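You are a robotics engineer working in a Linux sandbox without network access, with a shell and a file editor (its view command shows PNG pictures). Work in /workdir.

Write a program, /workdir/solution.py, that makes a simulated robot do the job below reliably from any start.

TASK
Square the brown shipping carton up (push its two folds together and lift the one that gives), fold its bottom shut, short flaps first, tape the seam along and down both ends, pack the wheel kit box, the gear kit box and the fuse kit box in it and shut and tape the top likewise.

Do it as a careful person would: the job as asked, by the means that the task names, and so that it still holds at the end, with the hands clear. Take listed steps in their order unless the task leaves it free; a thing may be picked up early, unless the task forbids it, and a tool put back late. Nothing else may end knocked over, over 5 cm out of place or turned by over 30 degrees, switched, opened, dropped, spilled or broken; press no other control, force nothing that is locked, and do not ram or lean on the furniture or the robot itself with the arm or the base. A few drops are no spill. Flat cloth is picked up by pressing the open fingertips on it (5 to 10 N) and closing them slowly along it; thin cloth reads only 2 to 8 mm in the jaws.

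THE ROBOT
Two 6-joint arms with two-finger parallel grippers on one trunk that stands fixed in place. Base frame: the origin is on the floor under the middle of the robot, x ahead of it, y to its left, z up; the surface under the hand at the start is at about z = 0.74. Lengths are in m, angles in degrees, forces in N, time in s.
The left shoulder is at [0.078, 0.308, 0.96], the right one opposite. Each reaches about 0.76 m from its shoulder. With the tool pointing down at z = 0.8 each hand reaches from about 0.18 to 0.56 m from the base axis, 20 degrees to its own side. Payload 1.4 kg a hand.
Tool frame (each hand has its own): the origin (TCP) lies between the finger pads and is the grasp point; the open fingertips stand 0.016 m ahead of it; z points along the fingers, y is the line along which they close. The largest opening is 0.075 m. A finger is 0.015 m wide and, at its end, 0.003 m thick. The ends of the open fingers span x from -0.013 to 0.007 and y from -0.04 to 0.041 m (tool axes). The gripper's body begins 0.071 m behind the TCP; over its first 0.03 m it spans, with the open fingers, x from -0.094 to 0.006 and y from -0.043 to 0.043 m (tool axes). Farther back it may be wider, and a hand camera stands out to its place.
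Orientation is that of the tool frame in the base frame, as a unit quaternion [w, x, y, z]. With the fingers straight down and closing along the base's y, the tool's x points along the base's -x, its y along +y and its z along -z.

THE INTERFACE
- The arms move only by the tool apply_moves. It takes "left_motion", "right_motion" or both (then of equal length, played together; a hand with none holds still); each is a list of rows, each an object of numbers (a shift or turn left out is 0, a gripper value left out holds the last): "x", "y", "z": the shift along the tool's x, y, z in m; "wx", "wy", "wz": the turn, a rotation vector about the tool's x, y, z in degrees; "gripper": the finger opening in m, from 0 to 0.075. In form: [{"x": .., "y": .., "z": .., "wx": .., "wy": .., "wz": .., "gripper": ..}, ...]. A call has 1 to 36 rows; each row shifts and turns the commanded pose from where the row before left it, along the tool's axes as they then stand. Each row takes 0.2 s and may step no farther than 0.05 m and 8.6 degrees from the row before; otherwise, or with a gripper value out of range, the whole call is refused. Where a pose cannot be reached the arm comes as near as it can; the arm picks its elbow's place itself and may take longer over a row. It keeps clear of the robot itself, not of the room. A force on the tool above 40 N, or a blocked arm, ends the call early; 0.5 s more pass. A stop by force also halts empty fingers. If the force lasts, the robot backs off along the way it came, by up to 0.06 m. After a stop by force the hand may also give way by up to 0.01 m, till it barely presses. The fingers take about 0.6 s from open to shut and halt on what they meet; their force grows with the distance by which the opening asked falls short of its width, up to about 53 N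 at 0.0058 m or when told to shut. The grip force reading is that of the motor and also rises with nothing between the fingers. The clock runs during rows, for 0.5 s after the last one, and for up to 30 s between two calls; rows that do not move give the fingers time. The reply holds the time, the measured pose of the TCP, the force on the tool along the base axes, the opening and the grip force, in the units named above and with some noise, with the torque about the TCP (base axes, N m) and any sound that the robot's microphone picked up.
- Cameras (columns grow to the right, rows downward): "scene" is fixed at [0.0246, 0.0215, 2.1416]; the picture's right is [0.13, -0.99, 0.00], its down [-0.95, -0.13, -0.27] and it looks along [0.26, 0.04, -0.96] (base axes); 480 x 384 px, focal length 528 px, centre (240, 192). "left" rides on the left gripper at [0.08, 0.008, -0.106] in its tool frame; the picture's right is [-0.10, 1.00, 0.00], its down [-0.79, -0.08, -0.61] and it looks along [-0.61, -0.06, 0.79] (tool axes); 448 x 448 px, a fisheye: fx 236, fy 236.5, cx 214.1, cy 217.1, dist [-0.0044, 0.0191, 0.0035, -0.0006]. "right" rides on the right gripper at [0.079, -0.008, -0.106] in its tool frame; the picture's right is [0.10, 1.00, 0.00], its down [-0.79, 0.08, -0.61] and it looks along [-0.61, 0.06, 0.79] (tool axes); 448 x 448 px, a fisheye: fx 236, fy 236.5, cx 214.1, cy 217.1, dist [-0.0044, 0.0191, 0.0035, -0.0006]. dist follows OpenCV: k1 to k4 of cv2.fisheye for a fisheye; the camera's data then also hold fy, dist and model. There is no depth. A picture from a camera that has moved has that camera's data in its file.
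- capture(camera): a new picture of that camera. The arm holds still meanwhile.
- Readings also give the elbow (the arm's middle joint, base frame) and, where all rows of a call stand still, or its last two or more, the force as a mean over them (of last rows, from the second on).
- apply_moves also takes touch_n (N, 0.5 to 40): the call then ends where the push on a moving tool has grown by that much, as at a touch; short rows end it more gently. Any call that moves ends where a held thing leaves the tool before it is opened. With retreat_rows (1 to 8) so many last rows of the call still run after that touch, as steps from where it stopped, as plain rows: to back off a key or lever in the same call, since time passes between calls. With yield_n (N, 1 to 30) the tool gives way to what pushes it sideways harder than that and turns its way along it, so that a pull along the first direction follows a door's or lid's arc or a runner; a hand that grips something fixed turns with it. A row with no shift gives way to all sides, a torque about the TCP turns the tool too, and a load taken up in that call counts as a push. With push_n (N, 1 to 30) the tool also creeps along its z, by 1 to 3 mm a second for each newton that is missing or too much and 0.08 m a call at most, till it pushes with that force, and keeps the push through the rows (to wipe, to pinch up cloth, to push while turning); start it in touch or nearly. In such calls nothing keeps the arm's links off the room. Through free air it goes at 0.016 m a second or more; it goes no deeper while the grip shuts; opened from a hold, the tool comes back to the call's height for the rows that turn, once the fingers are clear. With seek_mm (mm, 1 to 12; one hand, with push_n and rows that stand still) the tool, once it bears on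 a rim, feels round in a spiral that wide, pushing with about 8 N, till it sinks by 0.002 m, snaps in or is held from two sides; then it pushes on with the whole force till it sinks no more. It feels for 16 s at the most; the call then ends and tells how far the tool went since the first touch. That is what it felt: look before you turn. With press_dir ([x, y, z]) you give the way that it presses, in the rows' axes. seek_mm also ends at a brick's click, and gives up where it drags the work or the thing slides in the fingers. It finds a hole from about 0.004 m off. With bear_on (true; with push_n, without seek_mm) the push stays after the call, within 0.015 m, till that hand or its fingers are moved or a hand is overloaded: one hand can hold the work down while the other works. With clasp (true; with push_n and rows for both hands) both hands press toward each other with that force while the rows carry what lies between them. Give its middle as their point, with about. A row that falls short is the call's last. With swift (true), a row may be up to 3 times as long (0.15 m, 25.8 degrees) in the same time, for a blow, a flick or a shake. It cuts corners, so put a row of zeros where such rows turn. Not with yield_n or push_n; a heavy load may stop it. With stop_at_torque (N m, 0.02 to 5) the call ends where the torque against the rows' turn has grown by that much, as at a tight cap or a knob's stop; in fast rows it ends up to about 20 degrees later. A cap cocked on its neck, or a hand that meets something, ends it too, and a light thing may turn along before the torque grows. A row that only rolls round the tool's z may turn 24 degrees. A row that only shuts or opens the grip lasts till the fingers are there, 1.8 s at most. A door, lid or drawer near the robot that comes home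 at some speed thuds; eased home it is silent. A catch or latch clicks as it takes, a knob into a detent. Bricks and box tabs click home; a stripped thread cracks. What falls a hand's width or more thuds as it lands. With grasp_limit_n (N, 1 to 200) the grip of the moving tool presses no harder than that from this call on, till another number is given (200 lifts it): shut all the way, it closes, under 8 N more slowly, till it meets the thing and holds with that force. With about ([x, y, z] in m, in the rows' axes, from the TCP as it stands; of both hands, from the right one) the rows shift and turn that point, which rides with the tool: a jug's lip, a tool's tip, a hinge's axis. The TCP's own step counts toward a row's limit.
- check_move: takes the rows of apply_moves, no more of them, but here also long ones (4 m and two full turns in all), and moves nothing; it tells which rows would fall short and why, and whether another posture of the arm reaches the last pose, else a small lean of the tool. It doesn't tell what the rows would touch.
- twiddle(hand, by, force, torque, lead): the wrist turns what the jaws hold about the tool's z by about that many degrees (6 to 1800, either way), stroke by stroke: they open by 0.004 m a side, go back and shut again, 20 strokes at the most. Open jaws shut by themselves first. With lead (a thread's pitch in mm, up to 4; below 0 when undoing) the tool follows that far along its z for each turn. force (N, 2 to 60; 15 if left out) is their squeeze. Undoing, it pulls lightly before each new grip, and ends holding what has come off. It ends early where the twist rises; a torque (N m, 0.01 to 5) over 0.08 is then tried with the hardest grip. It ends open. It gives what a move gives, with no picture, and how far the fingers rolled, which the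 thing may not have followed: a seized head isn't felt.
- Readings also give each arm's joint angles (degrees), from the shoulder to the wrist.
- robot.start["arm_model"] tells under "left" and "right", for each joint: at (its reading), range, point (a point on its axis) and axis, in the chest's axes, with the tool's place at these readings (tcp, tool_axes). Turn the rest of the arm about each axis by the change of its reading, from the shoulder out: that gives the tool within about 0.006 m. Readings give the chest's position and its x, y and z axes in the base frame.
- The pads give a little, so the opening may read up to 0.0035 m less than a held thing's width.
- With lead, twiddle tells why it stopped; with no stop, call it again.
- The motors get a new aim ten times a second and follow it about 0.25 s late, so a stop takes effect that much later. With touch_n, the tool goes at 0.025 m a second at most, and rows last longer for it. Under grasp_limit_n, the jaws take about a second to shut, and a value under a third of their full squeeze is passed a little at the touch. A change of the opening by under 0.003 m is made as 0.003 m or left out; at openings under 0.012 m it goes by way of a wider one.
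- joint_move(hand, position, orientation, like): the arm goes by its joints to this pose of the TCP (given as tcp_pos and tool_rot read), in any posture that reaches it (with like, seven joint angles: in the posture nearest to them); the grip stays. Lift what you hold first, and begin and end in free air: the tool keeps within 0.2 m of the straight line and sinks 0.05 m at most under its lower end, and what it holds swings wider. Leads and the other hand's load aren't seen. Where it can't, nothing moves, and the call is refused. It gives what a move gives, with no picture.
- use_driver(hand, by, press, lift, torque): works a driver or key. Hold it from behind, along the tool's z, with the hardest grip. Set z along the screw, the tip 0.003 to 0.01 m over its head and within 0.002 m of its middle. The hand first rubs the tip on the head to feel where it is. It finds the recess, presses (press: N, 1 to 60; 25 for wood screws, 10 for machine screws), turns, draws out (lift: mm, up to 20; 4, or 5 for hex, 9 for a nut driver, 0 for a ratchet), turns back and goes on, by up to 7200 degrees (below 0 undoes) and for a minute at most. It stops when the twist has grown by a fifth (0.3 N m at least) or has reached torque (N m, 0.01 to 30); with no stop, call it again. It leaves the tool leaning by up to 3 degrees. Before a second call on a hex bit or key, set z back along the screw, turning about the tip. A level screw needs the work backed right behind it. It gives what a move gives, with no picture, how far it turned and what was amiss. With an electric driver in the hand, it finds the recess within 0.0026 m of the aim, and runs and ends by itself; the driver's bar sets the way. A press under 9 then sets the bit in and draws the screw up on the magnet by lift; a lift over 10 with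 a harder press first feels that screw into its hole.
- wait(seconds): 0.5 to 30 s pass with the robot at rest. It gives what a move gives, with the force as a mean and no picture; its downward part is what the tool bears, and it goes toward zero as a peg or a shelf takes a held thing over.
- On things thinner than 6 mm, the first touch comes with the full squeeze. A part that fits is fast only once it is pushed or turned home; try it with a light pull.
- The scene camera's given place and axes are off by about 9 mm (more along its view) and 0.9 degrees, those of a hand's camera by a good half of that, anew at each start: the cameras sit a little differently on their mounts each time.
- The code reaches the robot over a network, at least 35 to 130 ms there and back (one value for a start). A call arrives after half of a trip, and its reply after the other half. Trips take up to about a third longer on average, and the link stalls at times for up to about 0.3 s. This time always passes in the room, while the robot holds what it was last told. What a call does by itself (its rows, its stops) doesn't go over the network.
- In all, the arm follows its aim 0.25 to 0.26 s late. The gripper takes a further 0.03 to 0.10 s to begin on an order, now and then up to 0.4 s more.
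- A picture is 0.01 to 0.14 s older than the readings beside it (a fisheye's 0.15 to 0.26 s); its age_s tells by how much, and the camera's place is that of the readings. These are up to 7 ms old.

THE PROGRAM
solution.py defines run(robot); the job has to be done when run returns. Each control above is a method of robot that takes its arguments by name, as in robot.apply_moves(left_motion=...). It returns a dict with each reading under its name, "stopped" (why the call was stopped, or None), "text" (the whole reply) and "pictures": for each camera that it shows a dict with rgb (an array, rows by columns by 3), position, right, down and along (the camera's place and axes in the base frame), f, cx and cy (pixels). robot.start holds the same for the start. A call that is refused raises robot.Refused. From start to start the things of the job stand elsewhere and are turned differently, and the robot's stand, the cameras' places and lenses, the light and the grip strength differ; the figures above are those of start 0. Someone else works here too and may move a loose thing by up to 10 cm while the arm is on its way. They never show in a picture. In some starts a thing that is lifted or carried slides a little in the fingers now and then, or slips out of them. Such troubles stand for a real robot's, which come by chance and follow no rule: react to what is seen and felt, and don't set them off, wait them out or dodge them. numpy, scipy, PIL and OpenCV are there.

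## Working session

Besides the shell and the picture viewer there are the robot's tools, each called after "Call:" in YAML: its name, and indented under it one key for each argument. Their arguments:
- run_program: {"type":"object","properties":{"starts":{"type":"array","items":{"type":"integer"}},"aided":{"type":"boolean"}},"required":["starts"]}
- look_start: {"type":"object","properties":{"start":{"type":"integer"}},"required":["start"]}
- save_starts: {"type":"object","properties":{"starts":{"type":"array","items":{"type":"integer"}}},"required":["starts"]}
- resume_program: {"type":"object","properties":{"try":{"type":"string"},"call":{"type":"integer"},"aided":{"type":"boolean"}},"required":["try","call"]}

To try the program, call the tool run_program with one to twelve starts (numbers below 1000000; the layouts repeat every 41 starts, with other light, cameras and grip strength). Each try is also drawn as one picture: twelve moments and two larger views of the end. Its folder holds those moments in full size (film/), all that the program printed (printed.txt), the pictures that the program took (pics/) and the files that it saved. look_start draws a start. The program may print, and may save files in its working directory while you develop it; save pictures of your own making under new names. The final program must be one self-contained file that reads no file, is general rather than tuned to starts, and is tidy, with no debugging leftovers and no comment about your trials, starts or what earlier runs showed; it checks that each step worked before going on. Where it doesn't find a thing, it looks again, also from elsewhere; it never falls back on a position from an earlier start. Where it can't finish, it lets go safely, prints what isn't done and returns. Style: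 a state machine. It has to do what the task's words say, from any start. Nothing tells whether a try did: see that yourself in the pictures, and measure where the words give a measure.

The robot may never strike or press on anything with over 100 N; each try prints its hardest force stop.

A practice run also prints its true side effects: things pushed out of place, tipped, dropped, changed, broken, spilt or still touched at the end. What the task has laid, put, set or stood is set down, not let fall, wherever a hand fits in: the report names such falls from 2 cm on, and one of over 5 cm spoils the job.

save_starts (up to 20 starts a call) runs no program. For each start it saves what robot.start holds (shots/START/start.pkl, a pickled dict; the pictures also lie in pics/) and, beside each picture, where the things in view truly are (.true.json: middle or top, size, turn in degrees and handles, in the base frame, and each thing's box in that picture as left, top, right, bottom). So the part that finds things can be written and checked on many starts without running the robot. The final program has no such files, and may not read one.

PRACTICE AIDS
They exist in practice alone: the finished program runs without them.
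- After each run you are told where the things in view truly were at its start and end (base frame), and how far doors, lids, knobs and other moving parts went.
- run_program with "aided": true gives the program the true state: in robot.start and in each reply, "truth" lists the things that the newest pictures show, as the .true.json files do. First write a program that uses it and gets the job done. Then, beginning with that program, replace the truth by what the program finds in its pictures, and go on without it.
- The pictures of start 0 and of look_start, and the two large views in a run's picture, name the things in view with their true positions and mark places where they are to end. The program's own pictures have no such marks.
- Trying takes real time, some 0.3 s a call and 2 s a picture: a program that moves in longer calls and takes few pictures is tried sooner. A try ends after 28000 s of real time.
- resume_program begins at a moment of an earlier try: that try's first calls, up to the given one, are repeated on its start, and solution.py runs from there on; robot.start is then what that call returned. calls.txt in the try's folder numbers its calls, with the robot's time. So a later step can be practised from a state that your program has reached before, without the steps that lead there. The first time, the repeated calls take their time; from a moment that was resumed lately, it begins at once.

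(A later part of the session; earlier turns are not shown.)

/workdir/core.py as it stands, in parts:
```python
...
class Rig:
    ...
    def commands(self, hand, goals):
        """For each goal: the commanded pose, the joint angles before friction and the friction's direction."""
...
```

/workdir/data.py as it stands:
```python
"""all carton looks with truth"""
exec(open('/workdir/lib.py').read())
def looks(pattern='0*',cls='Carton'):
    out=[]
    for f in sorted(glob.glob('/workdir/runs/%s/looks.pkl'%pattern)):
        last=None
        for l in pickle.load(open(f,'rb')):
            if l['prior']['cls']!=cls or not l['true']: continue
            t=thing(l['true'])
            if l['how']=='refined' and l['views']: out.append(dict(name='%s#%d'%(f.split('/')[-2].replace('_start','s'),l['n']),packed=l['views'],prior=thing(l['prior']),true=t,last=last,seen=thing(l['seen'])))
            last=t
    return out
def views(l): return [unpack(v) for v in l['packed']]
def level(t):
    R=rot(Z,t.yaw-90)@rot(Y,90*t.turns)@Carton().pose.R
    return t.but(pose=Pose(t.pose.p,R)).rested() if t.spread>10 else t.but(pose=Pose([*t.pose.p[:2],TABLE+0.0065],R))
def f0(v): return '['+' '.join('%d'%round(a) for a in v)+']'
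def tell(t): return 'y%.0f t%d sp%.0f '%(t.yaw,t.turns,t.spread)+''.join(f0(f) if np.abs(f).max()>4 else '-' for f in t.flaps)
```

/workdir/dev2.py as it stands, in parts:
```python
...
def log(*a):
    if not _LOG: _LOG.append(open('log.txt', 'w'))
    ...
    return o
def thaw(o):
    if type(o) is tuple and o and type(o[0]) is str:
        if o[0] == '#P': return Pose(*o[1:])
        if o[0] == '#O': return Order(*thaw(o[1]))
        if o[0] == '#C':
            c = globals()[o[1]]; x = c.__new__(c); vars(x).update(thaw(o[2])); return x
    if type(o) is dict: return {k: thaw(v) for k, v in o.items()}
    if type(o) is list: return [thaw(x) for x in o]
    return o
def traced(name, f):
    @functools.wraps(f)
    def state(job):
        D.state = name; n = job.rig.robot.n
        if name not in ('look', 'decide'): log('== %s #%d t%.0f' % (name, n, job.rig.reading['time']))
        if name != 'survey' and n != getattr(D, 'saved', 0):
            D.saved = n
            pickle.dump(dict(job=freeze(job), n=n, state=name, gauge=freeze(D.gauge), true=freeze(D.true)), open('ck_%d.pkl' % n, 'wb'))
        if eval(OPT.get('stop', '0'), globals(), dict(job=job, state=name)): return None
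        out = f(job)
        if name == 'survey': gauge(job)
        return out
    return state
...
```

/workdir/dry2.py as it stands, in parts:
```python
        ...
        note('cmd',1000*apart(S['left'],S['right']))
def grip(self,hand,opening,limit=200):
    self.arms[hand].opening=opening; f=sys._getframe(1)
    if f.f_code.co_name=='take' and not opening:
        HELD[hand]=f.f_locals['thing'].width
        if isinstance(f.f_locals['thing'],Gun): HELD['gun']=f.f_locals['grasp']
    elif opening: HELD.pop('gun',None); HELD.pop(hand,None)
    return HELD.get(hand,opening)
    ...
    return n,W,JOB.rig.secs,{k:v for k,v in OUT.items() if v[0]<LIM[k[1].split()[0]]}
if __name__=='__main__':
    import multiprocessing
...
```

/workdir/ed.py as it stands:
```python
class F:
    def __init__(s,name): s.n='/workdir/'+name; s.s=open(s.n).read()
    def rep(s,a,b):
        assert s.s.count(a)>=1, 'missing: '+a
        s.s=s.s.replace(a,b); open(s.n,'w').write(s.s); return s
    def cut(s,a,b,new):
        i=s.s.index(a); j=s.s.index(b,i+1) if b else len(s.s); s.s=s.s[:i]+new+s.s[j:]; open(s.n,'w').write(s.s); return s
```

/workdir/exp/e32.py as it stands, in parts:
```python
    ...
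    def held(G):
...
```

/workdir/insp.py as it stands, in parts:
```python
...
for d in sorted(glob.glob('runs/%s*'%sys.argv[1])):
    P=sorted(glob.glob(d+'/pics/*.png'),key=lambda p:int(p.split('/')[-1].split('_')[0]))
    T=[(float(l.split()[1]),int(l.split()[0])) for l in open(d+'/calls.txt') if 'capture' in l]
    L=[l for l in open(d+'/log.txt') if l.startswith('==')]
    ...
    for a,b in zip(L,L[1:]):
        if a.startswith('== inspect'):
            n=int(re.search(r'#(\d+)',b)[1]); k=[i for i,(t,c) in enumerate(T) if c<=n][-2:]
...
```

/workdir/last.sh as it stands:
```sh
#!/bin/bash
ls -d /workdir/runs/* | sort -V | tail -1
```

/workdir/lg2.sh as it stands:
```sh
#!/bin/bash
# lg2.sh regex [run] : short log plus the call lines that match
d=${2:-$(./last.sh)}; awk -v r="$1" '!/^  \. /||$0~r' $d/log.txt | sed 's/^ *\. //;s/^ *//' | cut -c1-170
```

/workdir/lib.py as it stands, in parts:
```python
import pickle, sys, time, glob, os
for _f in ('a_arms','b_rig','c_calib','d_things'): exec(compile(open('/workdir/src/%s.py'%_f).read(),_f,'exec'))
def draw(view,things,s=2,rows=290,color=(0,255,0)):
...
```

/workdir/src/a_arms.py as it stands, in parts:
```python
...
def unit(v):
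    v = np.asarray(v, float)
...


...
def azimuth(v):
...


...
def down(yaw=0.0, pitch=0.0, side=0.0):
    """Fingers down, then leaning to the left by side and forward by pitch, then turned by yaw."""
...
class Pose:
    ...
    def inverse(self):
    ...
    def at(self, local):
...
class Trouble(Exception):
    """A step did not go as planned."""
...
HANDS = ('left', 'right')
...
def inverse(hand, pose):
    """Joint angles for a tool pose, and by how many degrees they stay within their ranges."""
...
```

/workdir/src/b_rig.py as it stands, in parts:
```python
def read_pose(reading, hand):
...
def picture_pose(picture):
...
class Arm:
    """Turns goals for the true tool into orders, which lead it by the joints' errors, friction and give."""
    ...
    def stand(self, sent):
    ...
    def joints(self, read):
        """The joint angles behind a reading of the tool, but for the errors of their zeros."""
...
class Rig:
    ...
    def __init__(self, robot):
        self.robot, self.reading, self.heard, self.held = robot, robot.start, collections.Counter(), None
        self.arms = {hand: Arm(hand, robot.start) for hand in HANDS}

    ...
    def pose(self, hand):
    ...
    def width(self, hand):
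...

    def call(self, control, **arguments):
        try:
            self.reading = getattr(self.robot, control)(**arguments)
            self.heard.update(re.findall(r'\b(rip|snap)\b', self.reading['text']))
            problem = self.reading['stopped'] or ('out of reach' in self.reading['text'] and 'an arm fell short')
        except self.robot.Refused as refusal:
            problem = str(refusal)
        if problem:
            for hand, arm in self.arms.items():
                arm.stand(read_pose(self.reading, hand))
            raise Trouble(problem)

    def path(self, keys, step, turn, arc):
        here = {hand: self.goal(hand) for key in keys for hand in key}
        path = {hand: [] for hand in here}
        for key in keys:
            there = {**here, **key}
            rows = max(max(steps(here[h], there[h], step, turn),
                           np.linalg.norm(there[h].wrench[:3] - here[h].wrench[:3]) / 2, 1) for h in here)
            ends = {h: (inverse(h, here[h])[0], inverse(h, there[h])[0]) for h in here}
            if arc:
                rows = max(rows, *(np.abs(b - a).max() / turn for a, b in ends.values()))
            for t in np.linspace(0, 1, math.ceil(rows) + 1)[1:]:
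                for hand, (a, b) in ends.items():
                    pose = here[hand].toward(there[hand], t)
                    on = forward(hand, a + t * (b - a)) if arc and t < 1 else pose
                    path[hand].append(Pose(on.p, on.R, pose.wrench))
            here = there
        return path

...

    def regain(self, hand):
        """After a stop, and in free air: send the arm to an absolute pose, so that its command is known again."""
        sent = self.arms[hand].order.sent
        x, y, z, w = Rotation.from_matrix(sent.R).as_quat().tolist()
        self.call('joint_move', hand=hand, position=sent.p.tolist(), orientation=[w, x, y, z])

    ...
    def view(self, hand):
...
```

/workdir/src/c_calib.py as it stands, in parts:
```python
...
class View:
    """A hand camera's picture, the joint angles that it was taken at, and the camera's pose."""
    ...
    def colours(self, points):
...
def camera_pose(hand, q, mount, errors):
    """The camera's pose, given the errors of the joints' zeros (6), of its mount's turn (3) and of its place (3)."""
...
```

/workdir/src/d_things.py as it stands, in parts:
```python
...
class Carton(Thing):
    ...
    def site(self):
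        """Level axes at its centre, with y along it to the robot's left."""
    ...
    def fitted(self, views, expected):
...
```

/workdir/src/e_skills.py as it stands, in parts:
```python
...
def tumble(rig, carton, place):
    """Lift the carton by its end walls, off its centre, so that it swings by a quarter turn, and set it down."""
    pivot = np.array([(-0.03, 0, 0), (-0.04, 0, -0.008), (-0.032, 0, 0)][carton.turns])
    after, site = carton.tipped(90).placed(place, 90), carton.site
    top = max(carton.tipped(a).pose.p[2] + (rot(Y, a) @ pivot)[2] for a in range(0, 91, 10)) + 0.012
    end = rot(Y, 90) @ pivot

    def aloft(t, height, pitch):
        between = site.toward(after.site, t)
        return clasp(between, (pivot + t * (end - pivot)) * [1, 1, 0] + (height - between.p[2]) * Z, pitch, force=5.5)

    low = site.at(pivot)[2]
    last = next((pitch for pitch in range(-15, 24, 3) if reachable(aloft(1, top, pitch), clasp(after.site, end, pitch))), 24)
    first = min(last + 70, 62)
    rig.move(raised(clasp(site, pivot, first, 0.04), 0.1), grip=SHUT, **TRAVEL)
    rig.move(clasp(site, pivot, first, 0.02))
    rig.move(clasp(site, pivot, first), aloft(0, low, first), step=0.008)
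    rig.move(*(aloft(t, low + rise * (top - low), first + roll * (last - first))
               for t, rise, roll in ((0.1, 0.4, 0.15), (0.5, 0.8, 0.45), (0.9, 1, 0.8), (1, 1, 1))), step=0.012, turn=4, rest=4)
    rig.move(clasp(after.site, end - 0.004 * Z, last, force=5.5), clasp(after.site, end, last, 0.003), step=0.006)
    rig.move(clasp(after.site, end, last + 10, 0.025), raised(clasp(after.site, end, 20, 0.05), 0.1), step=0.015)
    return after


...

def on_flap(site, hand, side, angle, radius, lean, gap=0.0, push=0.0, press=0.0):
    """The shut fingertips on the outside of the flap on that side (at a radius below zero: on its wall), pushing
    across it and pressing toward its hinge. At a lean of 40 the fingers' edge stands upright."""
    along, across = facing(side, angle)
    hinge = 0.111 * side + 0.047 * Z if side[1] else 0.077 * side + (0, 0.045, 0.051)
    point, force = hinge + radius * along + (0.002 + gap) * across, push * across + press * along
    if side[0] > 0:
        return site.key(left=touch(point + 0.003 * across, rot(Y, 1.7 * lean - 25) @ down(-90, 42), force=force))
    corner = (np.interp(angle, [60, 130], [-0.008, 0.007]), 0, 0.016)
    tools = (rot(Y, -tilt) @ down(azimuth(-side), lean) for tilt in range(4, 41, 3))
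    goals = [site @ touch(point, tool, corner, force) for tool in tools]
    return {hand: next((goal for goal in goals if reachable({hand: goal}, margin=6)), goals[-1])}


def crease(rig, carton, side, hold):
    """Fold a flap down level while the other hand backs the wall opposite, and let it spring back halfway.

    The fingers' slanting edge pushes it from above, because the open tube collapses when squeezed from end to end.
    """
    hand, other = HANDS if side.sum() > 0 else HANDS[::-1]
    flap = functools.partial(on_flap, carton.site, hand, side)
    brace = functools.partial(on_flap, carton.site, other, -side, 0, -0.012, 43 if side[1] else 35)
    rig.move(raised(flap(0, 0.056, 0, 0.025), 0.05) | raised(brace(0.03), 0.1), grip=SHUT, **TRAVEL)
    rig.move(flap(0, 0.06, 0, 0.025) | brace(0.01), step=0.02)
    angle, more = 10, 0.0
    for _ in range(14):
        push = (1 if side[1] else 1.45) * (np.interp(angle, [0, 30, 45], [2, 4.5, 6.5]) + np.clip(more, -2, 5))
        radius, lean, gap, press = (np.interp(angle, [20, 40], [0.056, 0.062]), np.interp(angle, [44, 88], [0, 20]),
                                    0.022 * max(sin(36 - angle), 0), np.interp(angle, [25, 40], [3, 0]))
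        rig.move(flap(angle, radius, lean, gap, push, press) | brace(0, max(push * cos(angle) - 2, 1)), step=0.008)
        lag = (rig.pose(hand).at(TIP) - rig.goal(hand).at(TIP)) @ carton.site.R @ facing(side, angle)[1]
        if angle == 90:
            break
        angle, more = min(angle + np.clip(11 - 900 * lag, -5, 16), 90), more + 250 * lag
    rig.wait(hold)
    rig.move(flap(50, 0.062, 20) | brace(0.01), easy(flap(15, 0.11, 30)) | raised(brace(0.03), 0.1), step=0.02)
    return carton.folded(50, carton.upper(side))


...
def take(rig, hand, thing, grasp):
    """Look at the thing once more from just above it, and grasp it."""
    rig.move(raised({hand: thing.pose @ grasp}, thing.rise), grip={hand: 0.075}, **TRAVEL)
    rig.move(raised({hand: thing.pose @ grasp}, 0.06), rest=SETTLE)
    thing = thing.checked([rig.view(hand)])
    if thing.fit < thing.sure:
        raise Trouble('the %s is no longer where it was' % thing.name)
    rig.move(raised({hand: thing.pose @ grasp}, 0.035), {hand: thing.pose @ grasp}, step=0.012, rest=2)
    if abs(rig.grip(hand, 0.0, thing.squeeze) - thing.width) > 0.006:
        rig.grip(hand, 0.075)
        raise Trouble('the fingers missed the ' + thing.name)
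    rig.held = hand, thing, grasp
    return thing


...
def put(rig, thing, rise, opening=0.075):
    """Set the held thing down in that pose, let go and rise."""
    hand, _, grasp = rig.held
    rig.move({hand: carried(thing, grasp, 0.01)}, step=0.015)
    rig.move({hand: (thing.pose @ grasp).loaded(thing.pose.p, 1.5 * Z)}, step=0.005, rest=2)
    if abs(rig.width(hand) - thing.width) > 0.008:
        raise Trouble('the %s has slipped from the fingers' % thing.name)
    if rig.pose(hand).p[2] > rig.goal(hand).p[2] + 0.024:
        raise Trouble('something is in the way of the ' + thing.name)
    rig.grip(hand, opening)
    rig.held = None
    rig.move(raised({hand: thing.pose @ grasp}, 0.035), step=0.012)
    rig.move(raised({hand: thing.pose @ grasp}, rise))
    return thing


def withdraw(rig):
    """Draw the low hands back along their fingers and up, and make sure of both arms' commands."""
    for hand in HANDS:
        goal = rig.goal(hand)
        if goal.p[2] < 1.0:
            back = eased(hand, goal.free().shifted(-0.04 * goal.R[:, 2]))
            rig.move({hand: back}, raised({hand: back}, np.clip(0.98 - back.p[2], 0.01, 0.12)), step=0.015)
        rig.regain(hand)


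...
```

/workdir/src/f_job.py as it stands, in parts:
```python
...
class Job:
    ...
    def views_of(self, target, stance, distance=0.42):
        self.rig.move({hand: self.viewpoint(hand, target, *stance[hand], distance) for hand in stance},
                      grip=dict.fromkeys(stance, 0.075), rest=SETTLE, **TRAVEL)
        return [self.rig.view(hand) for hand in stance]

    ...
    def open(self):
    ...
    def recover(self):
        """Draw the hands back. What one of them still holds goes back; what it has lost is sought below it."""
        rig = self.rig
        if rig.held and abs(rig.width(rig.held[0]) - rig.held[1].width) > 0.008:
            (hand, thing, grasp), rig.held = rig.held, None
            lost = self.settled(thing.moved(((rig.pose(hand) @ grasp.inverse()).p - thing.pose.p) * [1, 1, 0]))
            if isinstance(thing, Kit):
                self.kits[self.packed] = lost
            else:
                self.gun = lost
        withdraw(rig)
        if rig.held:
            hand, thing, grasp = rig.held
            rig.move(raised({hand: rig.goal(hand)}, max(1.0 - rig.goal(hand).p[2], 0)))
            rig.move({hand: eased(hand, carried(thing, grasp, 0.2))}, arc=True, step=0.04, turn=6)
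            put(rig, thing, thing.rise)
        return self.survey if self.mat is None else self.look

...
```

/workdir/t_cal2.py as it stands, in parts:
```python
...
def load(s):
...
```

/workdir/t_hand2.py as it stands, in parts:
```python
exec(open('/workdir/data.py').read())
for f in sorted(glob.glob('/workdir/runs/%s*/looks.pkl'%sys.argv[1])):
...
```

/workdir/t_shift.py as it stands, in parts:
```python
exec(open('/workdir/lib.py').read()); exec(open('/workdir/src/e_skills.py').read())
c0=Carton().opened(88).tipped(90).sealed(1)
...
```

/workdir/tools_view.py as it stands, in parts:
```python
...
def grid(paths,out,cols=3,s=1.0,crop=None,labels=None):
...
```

```bash
cd /workdir && export OMP_NUM_THREADS=1 && python3 - <<'E'
exec(open('ed.py').read())
f=F('src/e_skills.py')
f.rep("def on_flap(site, hand, side, angle, radius, lean, gap=0.0, push=0.0, press=0.0):","def on_flap(site, hand, side, angle, radius, lean, gap=0.0, push=0.0, press=0.0, twist=0.0):")
f.rep("down(azimuth(-side), lean) for tilt","down(azimuth(-side) + twist, lean) for tilt")
f.rep("-side, 0, -0.012, 43 if side[1] else 35)","-side, 0, -0.012, 43, twist=25 * side[0])")
f.rep('''    """Draw the low hands back along their fingers and up, and make sure of both arms' commands."""''','''    """Draw the low hands back along their fingers and up."""''')
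f.rep('''step=0.015)
        rig.regain(hand)
''','''step=0.015)
    rig.regain()
''')
f=F('src/b_rig.py')
f.rep("collections.Counter(), None\n        self.arms = {hand: Arm(hand, robot.start) for hand in HANDS}","collections.Counter(), None\n        self.arms, self.adrift = {hand: Arm(hand, robot.start) for hand in HANDS}, set()")
f.cut("    def call(self, control","    def path(self",'''    def call(self, control, **arguments):
        """A stop leaves both arms' commands where the arms are; one that falls short a little may go on."""
        try:
            self.reading = getattr(self.robot, control)(**arguments)
        except self.robot.Refused as refusal:
            raise Trouble(refusal) from None
        self.heard.update(re.findall(r'\\b(rip|snap)\\b', self.reading['text']))
        shortfalls = re.findall(r'short by ([\\d.]+) m and ([\\d.]+) degrees', self.reading['text'])
        if shortfalls or self.reading['stopped']:
            self.adrift = set(HANDS)
        if self.reading['stopped']:
            for hand, arm in self.arms.items():
                arm.stand(read_pose(self.reading, hand))
            raise Trouble(self.reading['stopped'])
        if any(float(way) > 0.015 or float(turn) > 6 for way, turn in shortfalls):
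            raise Trouble('an arm fell short')

''')
f.cut("    def regain(self, hand):","    def grip(self",'''    def regain(self):
        """In free air: send the arms whose commands are in doubt to absolute poses, where the robot finds a way."""
        for hand in sorted(self.adrift):
            sent = self.arms[hand].order.sent
            x, y, z, w = Rotation.from_matrix(sent.R).as_quat().tolist()
            with contextlib.suppress(Trouble):
                self.call('joint_move', hand=hand, position=sent.p.tolist(), orientation=[w, x, y, z])
                self.adrift.remove(hand)

''')
f=F('src/f_job.py')
f.rep("""        return [self.rig.view(hand) for hand in stance]""","""        views = [self.rig.view(hand) for hand in stance]
        if len(stance) == 2:
            self.rig.regain()
        return views""")
E
grep -h 'out of reach' runs/*/log.txt | cut -c1-220 | sed 's/#[0-9]*//' | sort | uniq -c | sort -rn | head -12; python3 dry2.py 4,6,19,2,10,13 'crease|tape|shift'
```

```text
     14 !! pack: the gear kit box is out of reach
      1    >> ['right hand out of reach, approached as far as the arm can: row 7 (row 7: joint 4 at its end (1 is at the shoulder); short by 0.003 m and 4.0 degrees)']
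      1    >> ['right hand out of reach, approached as far as the arm can: row 4 (row 4: joint 4 at its end (1 is at the shoulder); short by 0.003 m and 4.0 degrees)']
      1    >> ['right hand out of reach, approached as far as the arm can: row 17 (row 17: joint 4 at its end (1 is at the shoulder); short by 0.008 m and 3.0 degrees)']
      1    >> ['left hand out of reach, approached as far as the arm can: row 11 (row 11: joint 4 at its end (1 is at the shoulder); short by 0.001 m and 3.0 degrees)']
      1    >>  right hand out of reach, approached as far as the arm can: row 35 (row 35: the arm would meet the other arm; short by 0.007 m and 1.0 degrees) | rrrrrip
      1    >>  right hand out of reach, approached as far as the arm can: row 1 (row 1: the arm would meet the other arm; short by 0.004 m and 1.0 degrees)
      1    >>  left hand out of reach, approached as far as the arm can: row 3 (row 3: the arm would meet the other arm; short by 0.005 m and 1.0 degrees)
      1    >>  left hand out of reach, approached as far as the arm can: row 1 (row 1: the arm can't take that pose from this posture; short by 0.0 m and 4.0 degrees)
secs 891.4000000000058 916.2000000000065
crease:223               carton flaps l[ 0 -1] n=6  s19:3p8/t3 s6:3p8/t3 s10:3p8/t3 s2:3p8/t3
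crease:223               cmd       n=6  s2:-4/t1 s4:-4/t1 s6:-4/t1 s10:-4/t1
tape:371                 cmd       n=6  s2:20/t1 s4:20/t1 s6:20/t1 s10:20/t1
tape:375                 room r    n=5  s2:3mast/t1 s4:3mast/t1 s6:3mast/t1 s10:3mast/t1
tape:375                 cmd       n=1  s19:34/t1
```

```bash
cd /workdir && ./lg2.sh 'take|hand_over' runs/068_start142 | sed -n '/== pack/,$p' | sed -n '14,60p' | cut -c1-140
```

```text
#274 take:3 r p[0.408 -0.021 0.813] e[3 4 1] er[1 -1 1] F[-4 -3 1] ff[0 0 0] g75
c whe [0.402 -0.042 0.736] y-90 e[5 -3] -1 fit0.74
#276 take:7 r p[0.409 -0.017 0.755] e[3 7 3] er[1 -1 0] F[1 0 2] ff[0 0 0] g75
c whe [0.403 -0.042 0.736] y-90 e[4 -2] -0 fit0.64
inhand stow:7 [-5 2 3] tilt 10/9
r car [0.460 -0.278 0.788] y90 t3 sp88 [96 90 91 90]- e[-2 5] -0 s-8 f[0 4 3 -2] fit0.34
== pack #289 t698
r gea [0.654 0.153 0.744] y-88 e[-5 -3] -1 fit0.61
#293 take:2 l p[0.654 0.146 0.914] e[6 -3 7] er[-1 -1 2] F[-12 5 -4] ff[0 0 0] g75
#294 take:3 l p[0.649 0.146 0.814] e[0 -3 -3] er[0 0 0] F[3 -1 1] ff[0 0 0] g75
c gea [0.654 0.153 0.744] y-88 e[2 -1] -0 fit0.55
#296 take:7 l p[0.656 0.147 0.761] e[0 -5 4] er[0 0 0] F[1 0 3] ff[0 0 0] g75
c gea [0.655 0.153 0.744] y-88 tilt1 e[4 -1] 0 fit0.50
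!! pack: the fingers missed the gear kit box
== recover #299 t720
r car [0.460 -0.278 0.788] y90 t3 sp88 [96 90 91 90]- e[-2 -3] 2 s-0 f[0 2 1 3] fit0.31
== pack #305 t728
r gea [0.654 0.153 0.744] y-87 e[-5 -3] -2 fit0.60
#309 take:2 l p[0.655 0.146 0.915] e[7 -4 7] er[-1 -2 0] F[2 0 2] ff[0 0 0] g75
#310 take:3 l p[0.651 0.146 0.821] e[2 -3 4] er[-1 0 -1] F[1 -1 3] ff[0 0 0] g75
c gea [0.654 0.153 0.744] y-87 e[3 -2] -0 fit0.57
#312 take:7 l p[0.657 0.150 0.761] e[1 -1 4] er[0 0 0] F[0 0 2] ff[0 0 0] g75
c gea [0.656 0.153 0.744] y-87 tilt1 e[3 -1] -0 fit0.48
!! pack: the fingers missed the gear kit box
== recover #315 t751
r car [0.460 -0.278 0.788] y90 t3 sp88 [96 90 91 90]- e[-2 -3] 2 s-0 f[-1 2 3 2] fit0.31
== pack #321 t758
r gea [0.654 0.153 0.744] y-85 e[-5 -2] -2 fit0.58
#325 take:2 l p[0.655 0.147 0.915] e[7 -3 7] er[-1 -2 1] F[-10 4 -4] ff[0 0 0] g75
#326 take:3 l p[0.650 0.147 0.823] e[2 -3 5] er[0 -1 0] F[2 0 2] ff[0 0 0] g75
c gea [0.654 0.153 0.744] y-85 e[3 -2] -0 fit0.57
#328 take:7 l p[0.659 0.149 0.762] e[2 -2 4] er[0 -1 0] F[0 1 2] ff[0 0 0] g75
c gea [0.657 0.153 0.744] y-85 tilt1 e[3 -2] -0 fit0.44
!! pack: the fingers missed the gear kit box
== recover #331 t781
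r car [0.460 -0.278 0.788] y90 t3 sp88 [96 90 91 90]- e[-3 -3] 2 s-0 f[-2 2 4 2] fit0.30
== pack #337 t788
r gea [0.656 0.154 0.744] y-84 e[-6 -3] -1 fit0.49
#341 take:2 l p[0.654 0.148 0.914] e[4 -3 6] er[-2 -1 2] F[-12 6 -3] ff[0 0 0] g75
#342 take:3 l p[0.649 0.147 0.815] e[-1 -3 -2] er[0 0 -1] F[4 -2 2] ff[0 0 0] g75
c gea [0.656 0.154 0.744] y-84 e[2 -1] 0 fit0.57
#344 take:7 l p[0.659 0.151 0.762] e[1 -2 5] er[0 -1 0] F[1 0 3] ff[0 0 0] g75
c gea [0.656 0.154 0.744] y-84 tilt1 e[-1 1] -0 fit0.44
!! pack: the fingers missed the gear kit box
== recover #347 t811
r car [0.460 -0.278 0.788] y90 t3 sp88 [96 90 91 90]- e[-3 -3] 2 s-0 f[-2 2 4 2] fit0.30
== pack #353 t818
```

```bash
cd /workdir && export OMP_NUM_THREADS=1 && python3 - <<'E'
exec(open('ed.py').read())
f=F('src/e_skills.py')
f.rep("""    if abs(rig.grip(hand, 0.0, thing.squeeze) - thing.width) > 0.006:""","""    if not -0.006 < rig.grip(hand, 0.0, thing.squeeze) - thing.width < 0.006 + 0.03 * abs(grasp.R[2, 1]):""")
f.rep("""    if abs(rig.width(hand) - thing.width) > 0.008:
        raise""","""    if rig.empty():
        raise""")
f=F('src/f_job.py')
f.rep("if rig.held and abs(rig.width(rig.held[0]) - rig.held[1].width) > 0.008:","if rig.held and rig.empty():")
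f=F('src/b_rig.py')
f.rep('''    def call(self, control''','''    def empty(self):
        """Whether the fingers have lost what they held."""
        hand, thing, _ = self.held
        return self.width(hand) < thing.width - 0.008

    def call(self, control''')
E
cat runs/070_start64/pics/250_right.json | head -c 700; ls -d runs/0[56]*/ | tr '\n' ' '; cat > t_tape3.py <<'E'
import sys,glob,pickle,json
exec(open('/workdir/data.py').read())
for _f in ('e_skills','f_job'): exec(open('/workdir/src/%s.py'%_f).read())
s=open('dev2.py').read(); exec(s[s.index('def thaw'):s.index('def traced')])
def inspections(pattern):
    for d in sorted(glob.glob('runs/%s'%pattern)):
        if not os.path.exists(d+'/log.txt'): continue
        P=[p for p in sorted(glob.glob(d+'/pics/*.png'),key=lambda p:int(p.split('/')[-1].split('_')[0])) if not p.split('/')[-1].startswith('000')]
        T=[int(l.split()[0]) for l in open(d+'/calls.txt') if 'capture' in l]
        L=[l for l in open(d+'/log.txt') if l.startswith('==')]
        for a,b in zip(L,L[1:]):
            if not a.startswith('== inspect'): continue
            n=int(re.search(r'#(\d+)',b)[1])
            if not os.path.exists(d+'/ck_%d.pkl'%n): continue
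            job=thaw(pickle.load(open(d+'/ck_%d.pkl'%n,'rb'))['job']); V=[]
            off=len(P)-len(T)
            for i in [i for i,c in enumerate(T) if c<=n][-2:]:
                p=P[i+off]; j=json.load(open(p[:-3]+'json')); hand=p.split('_')[-1][:-4]; arm=job.rig.arms[hand]
                pic=dict(j,rgb=cv2.imread(p)[...,::-1].copy()); v=View(pic,hand,arm.joints(picture_pose(pic)@arm.mount.inverse())); v.pose=camera_pose(hand,v.q,arm.mount,arm.errors); V.append(v)
            yield '%s#%d'%(d[5:].replace('_start','s'),n),job.carton,V
if __name__=='__main__':
    ims=[];lab=[]
    for name,c,V in inspections(sys.argv[1]):
        row=[]
        for v,side in zip(V,(1,-1)):
            cc=c.fitted([v],c)
            s=np.arange(-0.05,0.0601,0.001)[::-1]; x=np.arange(-0.085,0.0851,0.001)
            pts=np.stack(np.broadcast_arrays(x[None],side*0.113,s[:,None]),-1)
            row.append(v.colours(cc.site.at(pts))[...,::-1].clip(0,255).astype(np.uint8))
            if side==-1: name+=' %.2f'%(unit(v.pose.p-cc.site.at((0,-0.113,0.03)))@cc.site.R@-Y)
        ims.append(cv2.resize(np.hstack(row),None,fx=1.15,fy=1.15)); lab.append(name)
    grid(ims,'v/a.png',4,labels=lab)
E
python3 t_tape3.py '0[67]*'
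```

```text
{"position": [0.4011, -0.4336, 1.0929], "right": [-0.9031, 0.419, -0.094], "down": [0.0207, 0.2611, 0.9651], "along": [0.4289, 0.8696, -0.2445], "f": 236.0, "cx": 214.1, "cy": 217.1, "fy": 236.5, "dist": [-0.0044, 0.0191, 0.0035, -0.0006], "model": "fisheye", "age_s": 0.228}runs/050_start32/ runs/051_start32/ runs/052_start32/ runs/053_start32/ runs/054_start32/ runs/055_start32/ runs/056_start19/ runs/056_start2/ runs/056_start6/ runs/056_start7/ runs/057_start6/ runs/058_start6/ runs/059_start10/ runs/059_start19/ runs/059_start2/ runs/060_start2/ runs/061_start51/ runs/061_start60/ runs/062_start51/ runs/063_start101/ runs/063_start43/ runs/063_start47/ runs/063_start69/ runs/064_start142/ runs/064_start49/ runs/064_start53/ runs/064_start62/ runs/064_start64/ runs/064_start74/ runs/064_start78/ runs/064_start80/ runs/065_start49/ runs/066_start64/ runs/067_start80/ runs/068_start121/ runs/068_start142/ runs/068_start49/ runs/068_start53/ runs/068_start62/ runs/068_start64/ runs/068_start78/ runs/068_start80/ runs/069_start64/ Traceback (most recent call last):
  File "/workdir/t_tape3.py", line 26, in <module>
    cc=c.fitted([v],c)
  File "d_things", line 350, in fitted
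  File "d_things", line 332, in drawn_in
  File "d_things", line 259, in lines
AttributeError: 'Carton' object has no attribute 'tapes'
```

View /workdir/v/a.png

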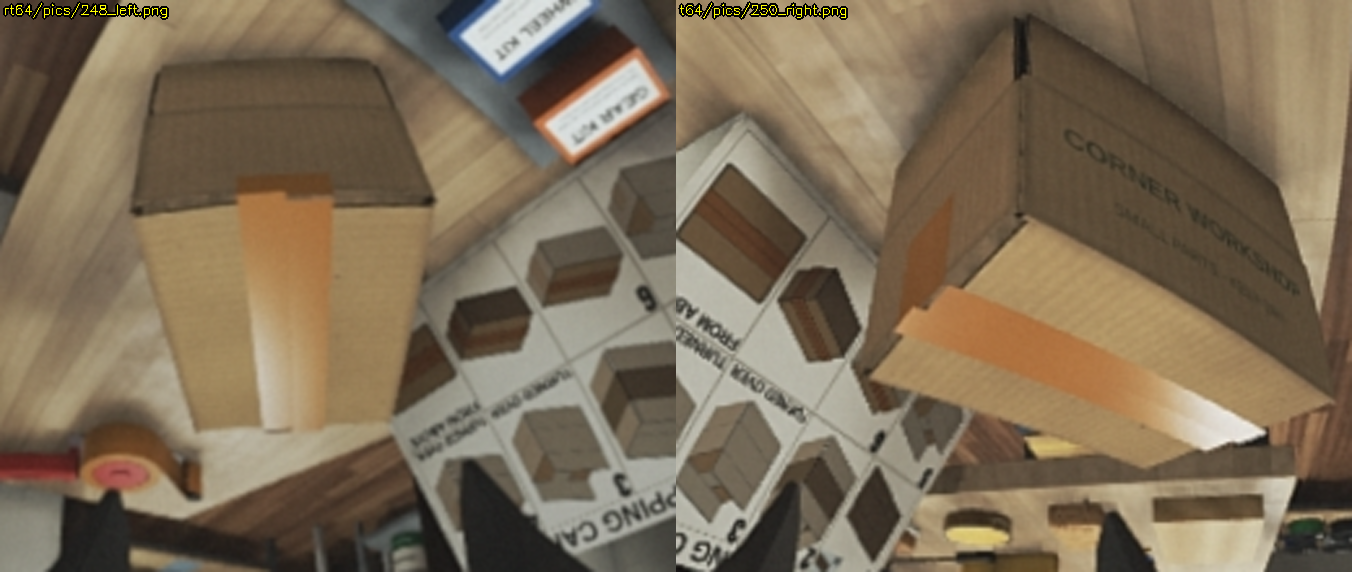

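```bash
cd /workdir && ls src runs | head -120 && wc src/*.py && cat src/a_arms.py src/b_rig.py
```

```text
runs:
004_start4
005_start4
006_start4
007_start4
008_start4
009_start4
010_start4
011_start4
012_start4
013_start32
014_start32
015_start32
016_start32
017_start32
018_start32
019_start32
020_start32
021_start32
022_start32
023_start32
024_start32
025_start32
026_start32
027_start32
028_start32
029_start32
030_start32
031_start32
032_start16
032_start25
032_start32
032_start7
033_start32
034_start32
035_start32
036_start32
037_start32
038_start32
039_start32
040_start32
041_start32
042_start32
043_start14
043_start25
043_start32
044_start14
044_start25
044_start32
045_start2
045_start28
045_start32
045_start6
046_start32
047_start32
048_start32
049_start32
050_start32
051_start32
052_start32
053_start32
054_start32
055_start32
056_start19
056_start2
056_start6
056_start7
057_start6
058_start6
059_start10
059_start19
059_start2
060_start2
061_start51
061_start60
062_start51
063_start101
063_start43
063_start47
063_start69
064_start142
064_start49
064_start53
064_start62
064_start64
064_start74
064_start78
064_start80
065_start49
066_start64
067_start80
068_start121
068_start142
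068_start49
068_start53
068_start62
068_start64
068_start78
068_start80
069_start64
070_start64

src:
a_arms.py
b_rig.py
c_calib.py
d_things.py
e_skills.py
f_job.py
  172   793  5880 src/a_arms.py
  155   748  7193 src/b_rig.py
  128   914  7404 src/c_calib.py
  383  2364 19098 src/d_things.py
  418  2800 21989 src/e_skills.py
  299  1621 14941 src/f_job.py
 1555  9240 76505 total
import collections
import contextlib
import copy
import functools
import itertools
import math
import re

import cv2
import numpy as np
from scipy import ndimage
from scipy.spatial.distance import cdist
from scipy.spatial.transform import Rotation

# ---------------------------------------------------------------- geometry

X, Y, Z = np.eye(3)
DOWN = np.diag([-1.0, 1.0, -1.0])


def unit(v):
    v = np.asarray(v, float)
    return v / np.linalg.norm(v, axis=-1, keepdims=True)


def turned(degrees):
    return cv2.Rodrigues(np.radians(np.asarray(degrees, float)))[0]


def rot(axis, degrees):
    return turned(unit(axis) * degrees)


def rotvec(R):
    return np.degrees(Rotation.from_matrix(R).as_rotvec())


def sin(degrees):
    return math.sin(math.radians(degrees))


def cos(degrees):
    return math.cos(math.radians(degrees))


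def heading(degrees):
    return np.array([cos(degrees), sin(degrees), 0.0])


def azimuth(v):
    return math.degrees(math.atan2(v[1], v[0]))


def wrap(degrees, period=360):
    return (degrees + period / 2) % period - period / 2


def down(yaw=0.0, pitch=0.0, side=0.0):
    """Fingers down, then leaning to the left by side and forward by pitch, then turned by yaw."""
    return rot(Z, yaw) @ rot(Y, -pitch) @ rot(X, side) @ DOWN


class Pose:
    """A place and an orientation; as a goal of the tool, also the wrench (about the TCP) that it is to bear there."""

    def __init__(self, p, R, wrench=None):
        self.p, self.R = np.asarray(p, float), R
        self.wrench = np.zeros(6) if wrench is None else wrench

    def __matmul__(self, other):
        return Pose(self.at(other.p), self.R @ other.R, (other.wrench.reshape(2, 3) @ self.R.T).ravel())

    def key(self, **goals):
        """The hands' goals, given in these axes, in those of the base."""
        return {hand: self @ goal for hand, goal in goals.items()}

    def inverse(self):
        return Pose(-self.p @ self.R, self.R.T)

    def at(self, local):
        return self.p + np.asarray(local, float) @ self.R.T

    def local(self, points):
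        return (points - self.p) @ self.R

    def loaded(self, point, force):
        return Pose(self.p, self.R, self.wrench + np.r_[force, np.cross(point - self.p, force)])

    def shifted(self, by):
        return Pose(self.p + by, self.R, self.wrench)

    def free(self):
        return Pose(self.p, self.R)

    def toward(self, other, t):
        return Pose(self.p + t * (other.p - self.p), self.R @ turned(t * rotvec(self.R.T @ other.R)),
                    self.wrench + t * (other.wrench - self.wrench))


class Trouble(Exception):
    """A step did not go as planned."""


# ---------------------------------------------------------------- the arms

HANDS = ('left', 'right')
SIDE = {'left': 1, 'right': -1}
TIP = (0, 0, 0.016)
JOINT_RANGE = np.array([[-148, 148], [-88, 118], [29, 174], [-87.5, 87.5], [3, 177], [-117, 117]])
UPPER_ARM, FOREARM, FOREARM_BEND, WRIST = 0.264, 0.25224, 13.76, 0.0738
HAND = np.array([0.044, 0.0, 0.1667])
HAND_WEIGHT, HAND_CENTRE = 12.0, (-0.035, 0, -0.125)
SOFTNESS = np.degrees(1 / np.array([70.0, 68.0, 65.0, 13.0, 12.0, 10.0]))  # of the motors, degrees per N m
GIVE = np.array([0.07, 0.07, 0.07, 1.0, 1.0, 1.0])  # behind the motors, unseen in the readings
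FRICTION = np.array([0.36, 0.95, 0.95, 1.05, 0.85, 0.82])  # degrees by which a moving joint trails
PLAY = np.array([0.15, 0.05, 0.0, 0.2, 0.26, 0.38])
SAG = np.array([0.0, 0.0, 0.25, 0.0, 0.0, 0.0])


def shoulder(hand):
    return np.array([0.06, 0.3 * SIDE[hand], 0.96])


def links(hand, q):
    """Joint places, joint axes and the tool's pose at the joint angles q."""
    s = -SIDE[hand]
    R = rot(Z, s * q[0])
    across = R[:, 1]
    points = [shoulder(hand), shoulder(hand) + 0.02 * R[:, 0]]
    for angle, bend, length in zip(q[1:4], (0, FOREARM_BEND, 0), (UPPER_ARM, FOREARM, WRIST)):
        R = R @ rot(Y, angle)
        points.append(points[-1] + length * R @ [-sin(bend), 0, cos(bend)])
    tool = R @ rot(X, s * (q[4] - 90)) @ rot(Z, s * q[5])
    axes = [s * Z, across, across, across, s * R[:, 0], s * tool[:, 2]]
    return np.array(points + points[-1:]), np.array(axes), Pose(points[-1] + tool @ HAND, tool)


def forward(hand, q):
    return links(hand, q)[2]


def inverse(hand, pose):
    """Joint angles for a tool pose, and by how many degrees they stay within their ranges."""
    s = -SIDE[hand]
    w = pose.at(-HAND) - shoulder(hand)
    yaw = azimuth(w)
    pitch, a, b = Rotation.from_matrix(rot(Z, -yaw) @ pose.R).as_euler('YXZ', degrees=True)
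    if pitch < -30:
        pitch += 360
    out = math.hypot(w[0], w[1]) - 0.02 - WRIST * sin(pitch)
    up = w[2] - WRIST * cos(pitch)
    span = math.hypot(out, up)
    bend = math.acos(np.clip((span ** 2 - UPPER_ARM ** 2 - FOREARM ** 2) / (2 * UPPER_ARM * FOREARM), -1, 1))
    lift = math.atan2(out, up) - math.atan2(FOREARM * math.sin(bend), UPPER_ARM + FOREARM * math.cos(bend))
    q = np.array([s * yaw, math.degrees(lift), math.degrees(bend) + FOREARM_BEND, 0.0, 90 + s * a, s * b])
    q[3] = pitch - q[1] - q[2]
    margin = min((q - JOINT_RANGE[:, 0]).min(), (JOINT_RANGE[:, 1] - q).min(), (UPPER_ARM + FOREARM - span) * 1000)
    return q, margin


def bending(hand, q, wrench):
    """By how many degrees a load on the tool turns each motor, and how far each joint gives besides."""
    points, axes, tool = links(hand, q)
    load = np.cross(axes, tool.p - points) @ wrench[:3] + axes @ wrench[3:]
    weight = -HAND_WEIGHT * np.cross(axes, tool.at(HAND_CENTRE) - points)[:, 2]
    return SOFTNESS * load, GIVE * (load + weight)


def touch(point, R, local=TIP, force=(0, 0, 0)):
    """The goal at which the tool's own point `local` lies at `point` and bears `force` there."""
    point = np.asarray(point, float)
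    return Pose(point - R @ np.asarray(local, float), R).loaded(point, np.asarray(force, float))


def read_pose(reading, hand):
    w, x, y, z = reading[hand + '_tool_rot']
    return Pose(reading[hand + '_tcp_pos'], Rotation.from_quat([x, y, z, w]).as_matrix())


def picture_pose(picture):
    axes = np.column_stack([picture['right'], picture['down'], picture['along']])
    return Pose(picture['position'], Rotation.from_matrix(axes).as_matrix())


Order = collections.namedtuple('Order', 'sent aim drag goal')


class Arm:
    """Turns goals for the true tool into orders, which lead it by the joints' errors, friction and give."""

    def __init__(self, hand, start):
        self.hand, self.errors, self.opening = hand, np.zeros(12), 0.075
        self.mount = read_pose(start, hand).inverse() @ picture_pose(start['pictures'][hand])
        self.order = None
        self.stand(read_pose(start, hand))

    def stand(self, sent):
        q = inverse(self.hand, sent)[0]
        self.order = Order(sent, q, np.zeros(6), forward(self.hand, q + self.errors[:6]))

    def joints(self, read):
        """The joint angles behind a reading of the tool, but for the errors of their zeros."""
        q = inverse(self.hand, read)[0]
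        return q + bending(self.hand, q, self.order.goal.wrench)[1] - PLAY * self.order.drag

    def orders(self, goals):
        out = [self.order]
        for goal in goals:
            q, margin = inverse(self.hand, goal)
            if margin < -5:
                raise Trouble('the %s hand cannot reach %s' % (self.hand, np.round(goal.p, 2)))
            aim = q - self.errors[:6] - sum(bending(self.hand, q, goal.wrench))
            drag = np.clip(out[-1].drag + (aim - out[-1].aim) / 0.25, -1, 1)
            sent = forward(self.hand, np.clip(aim + (FRICTION + PLAY) * drag - SAG, *JOINT_RANGE.T))
            out.append(Order(sent, aim, drag, goal))
        return out


def steps(a, b, step, turn):
    return max(np.linalg.norm(b.p - a.p) / step, np.linalg.norm(rotvec(a.R.T @ b.R)) / turn)


class Rig:
    """The robot: both arms, their grippers and their cameras."""

    def __init__(self, robot):
        self.robot, self.reading, self.heard, self.held = robot, robot.start, collections.Counter(), None
        self.arms, self.adrift = {hand: Arm(hand, robot.start) for hand in HANDS}, set()

    def goal(self, hand):
        return self.arms[hand].order.goal

    def pose(self, hand):
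        arm = self.arms[hand]
        return forward(hand, arm.joints(read_pose(self.reading, hand)) + arm.errors[:6])

    def width(self, hand):
        return self.reading[hand + '_grip_width']

    def empty(self):
        """Whether the fingers have lost what they held."""
        hand, thing, _ = self.held
        return self.width(hand) < thing.width - 0.008

    def call(self, control, **arguments):
        """A stop leaves both arms' commands where the arms are; one that falls short a little may go on."""
        try:
            self.reading = getattr(self.robot, control)(**arguments)
        except self.robot.Refused as refusal:
            raise Trouble(refusal) from None
        self.heard.update(re.findall(r'\b(rip|snap)\b', self.reading['text']))
        shortfalls = re.findall(r'short by ([\d.]+) m and ([\d.]+) degrees', self.reading['text'])
        if shortfalls or self.reading['stopped']:
            self.adrift = set(HANDS)
        if self.reading['stopped']:
            for hand, arm in self.arms.items():
                arm.stand(read_pose(self.reading, hand))
            raise Trouble(self.reading['stopped'])
        if any(float(way) > 0.015 or float(turn) > 6 for way, turn in shortfalls):
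            raise Trouble('an arm fell short')

    def path(self, keys, step, turn, arc):
        here = {hand: self.goal(hand) for key in keys for hand in key}
        path = {hand: [] for hand in here}
        for key in keys:
            there = {**here, **key}
            rows = max(max(steps(here[h], there[h], step, turn),
                           np.linalg.norm(there[h].wrench[:3] - here[h].wrench[:3]) / 2, 1) for h in here)
            ends = {h: (inverse(h, here[h])[0], inverse(h, there[h])[0]) for h in here}
            if arc:
                rows = max(rows, *(np.abs(b - a).max() / turn for a, b in ends.values()))
            for t in np.linspace(0, 1, math.ceil(rows) + 1)[1:]:
                for hand, (a, b) in ends.items():
                    pose = here[hand].toward(there[hand], t)
                    on = forward(hand, a + t * (b - a)) if arc and t < 1 else pose
                    path[hand].append(Pose(on.p, on.R, pose.wrench))
            here = there
        return path

    def move(self, *keys, step=0.025, turn=6.0, arc=False, grip=None, rest=0, **options):
        """Go through the keys ({hand: goal}), straight or (arc) by the joints, and stand for `rest` rows."""
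        path = self.path(keys, step, turn, arc)
        plans = {hand: self.arms[hand].orders(goals + goals[-1:] * rest) for hand, goals in path.items()}
        for hand, opening in (grip or {}).items():
            self.arms[hand].opening = opening
        rows = []
        for before, after in itertools.pairwise(zip(*plans.values())):
            parts = math.ceil(max(1, *(steps(a.sent, b.sent, 0.048, 8.3) for a, b in zip(before, after))))
            rows += [[b._replace(sent=a.sent.toward(b.sent, k / parts)) for a, b in zip(before, after)]
                     for k in range(1, parts + 1)]
        size = math.ceil(len(rows) / math.ceil(len(rows) / 36))
        for first in range(0, len(rows), size):
            self.send(dict(zip(plans, zip(*rows[first:first + size]))), options)

    def send(self, orders, options):
        motion = {}
        for hand, column in orders.items():
            arm, rows = self.arms[hand], []
            for order in column:
                step, arm.order = arm.order.sent.inverse() @ order.sent, order
                numbers = map(float, (*step.p, *rotvec(step.R), arm.opening))
                rows.append(dict(zip(('x', 'y', 'z', 'wx', 'wy', 'wz', 'gripper'), numbers)))
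            motion[hand + '_motion'] = rows
        self.call('apply_moves', **motion, **options)

    def regain(self):
        """In free air: send the arms whose commands are in doubt to absolute poses, where the robot finds a way."""
        for hand in sorted(self.adrift):
            sent = self.arms[hand].order.sent
            x, y, z, w = Rotation.from_matrix(sent.R).as_quat().tolist()
            with contextlib.suppress(Trouble):
                self.call('joint_move', hand=hand, position=sent.p.tolist(), orientation=[w, x, y, z])
                self.adrift.remove(hand)

    def grip(self, hand, opening, limit=200):
        self.arms[hand].opening = opening
        self.call('apply_moves', **{hand + '_motion': [{'gripper': opening}]}, grasp_limit_n=limit)
        return self.width(hand)

    def wait(self, seconds):
        self.call('wait', seconds=seconds)

    def view(self, hand):
        arm, picture = self.arms[hand], self.robot.capture(camera=hand)['pictures'][hand]
        view = View(picture, hand, arm.joints(picture_pose(picture) @ arm.mount.inverse()))
        view.pose = camera_pose(hand, view.q, arm.mount, arm.errors)
        return view
```

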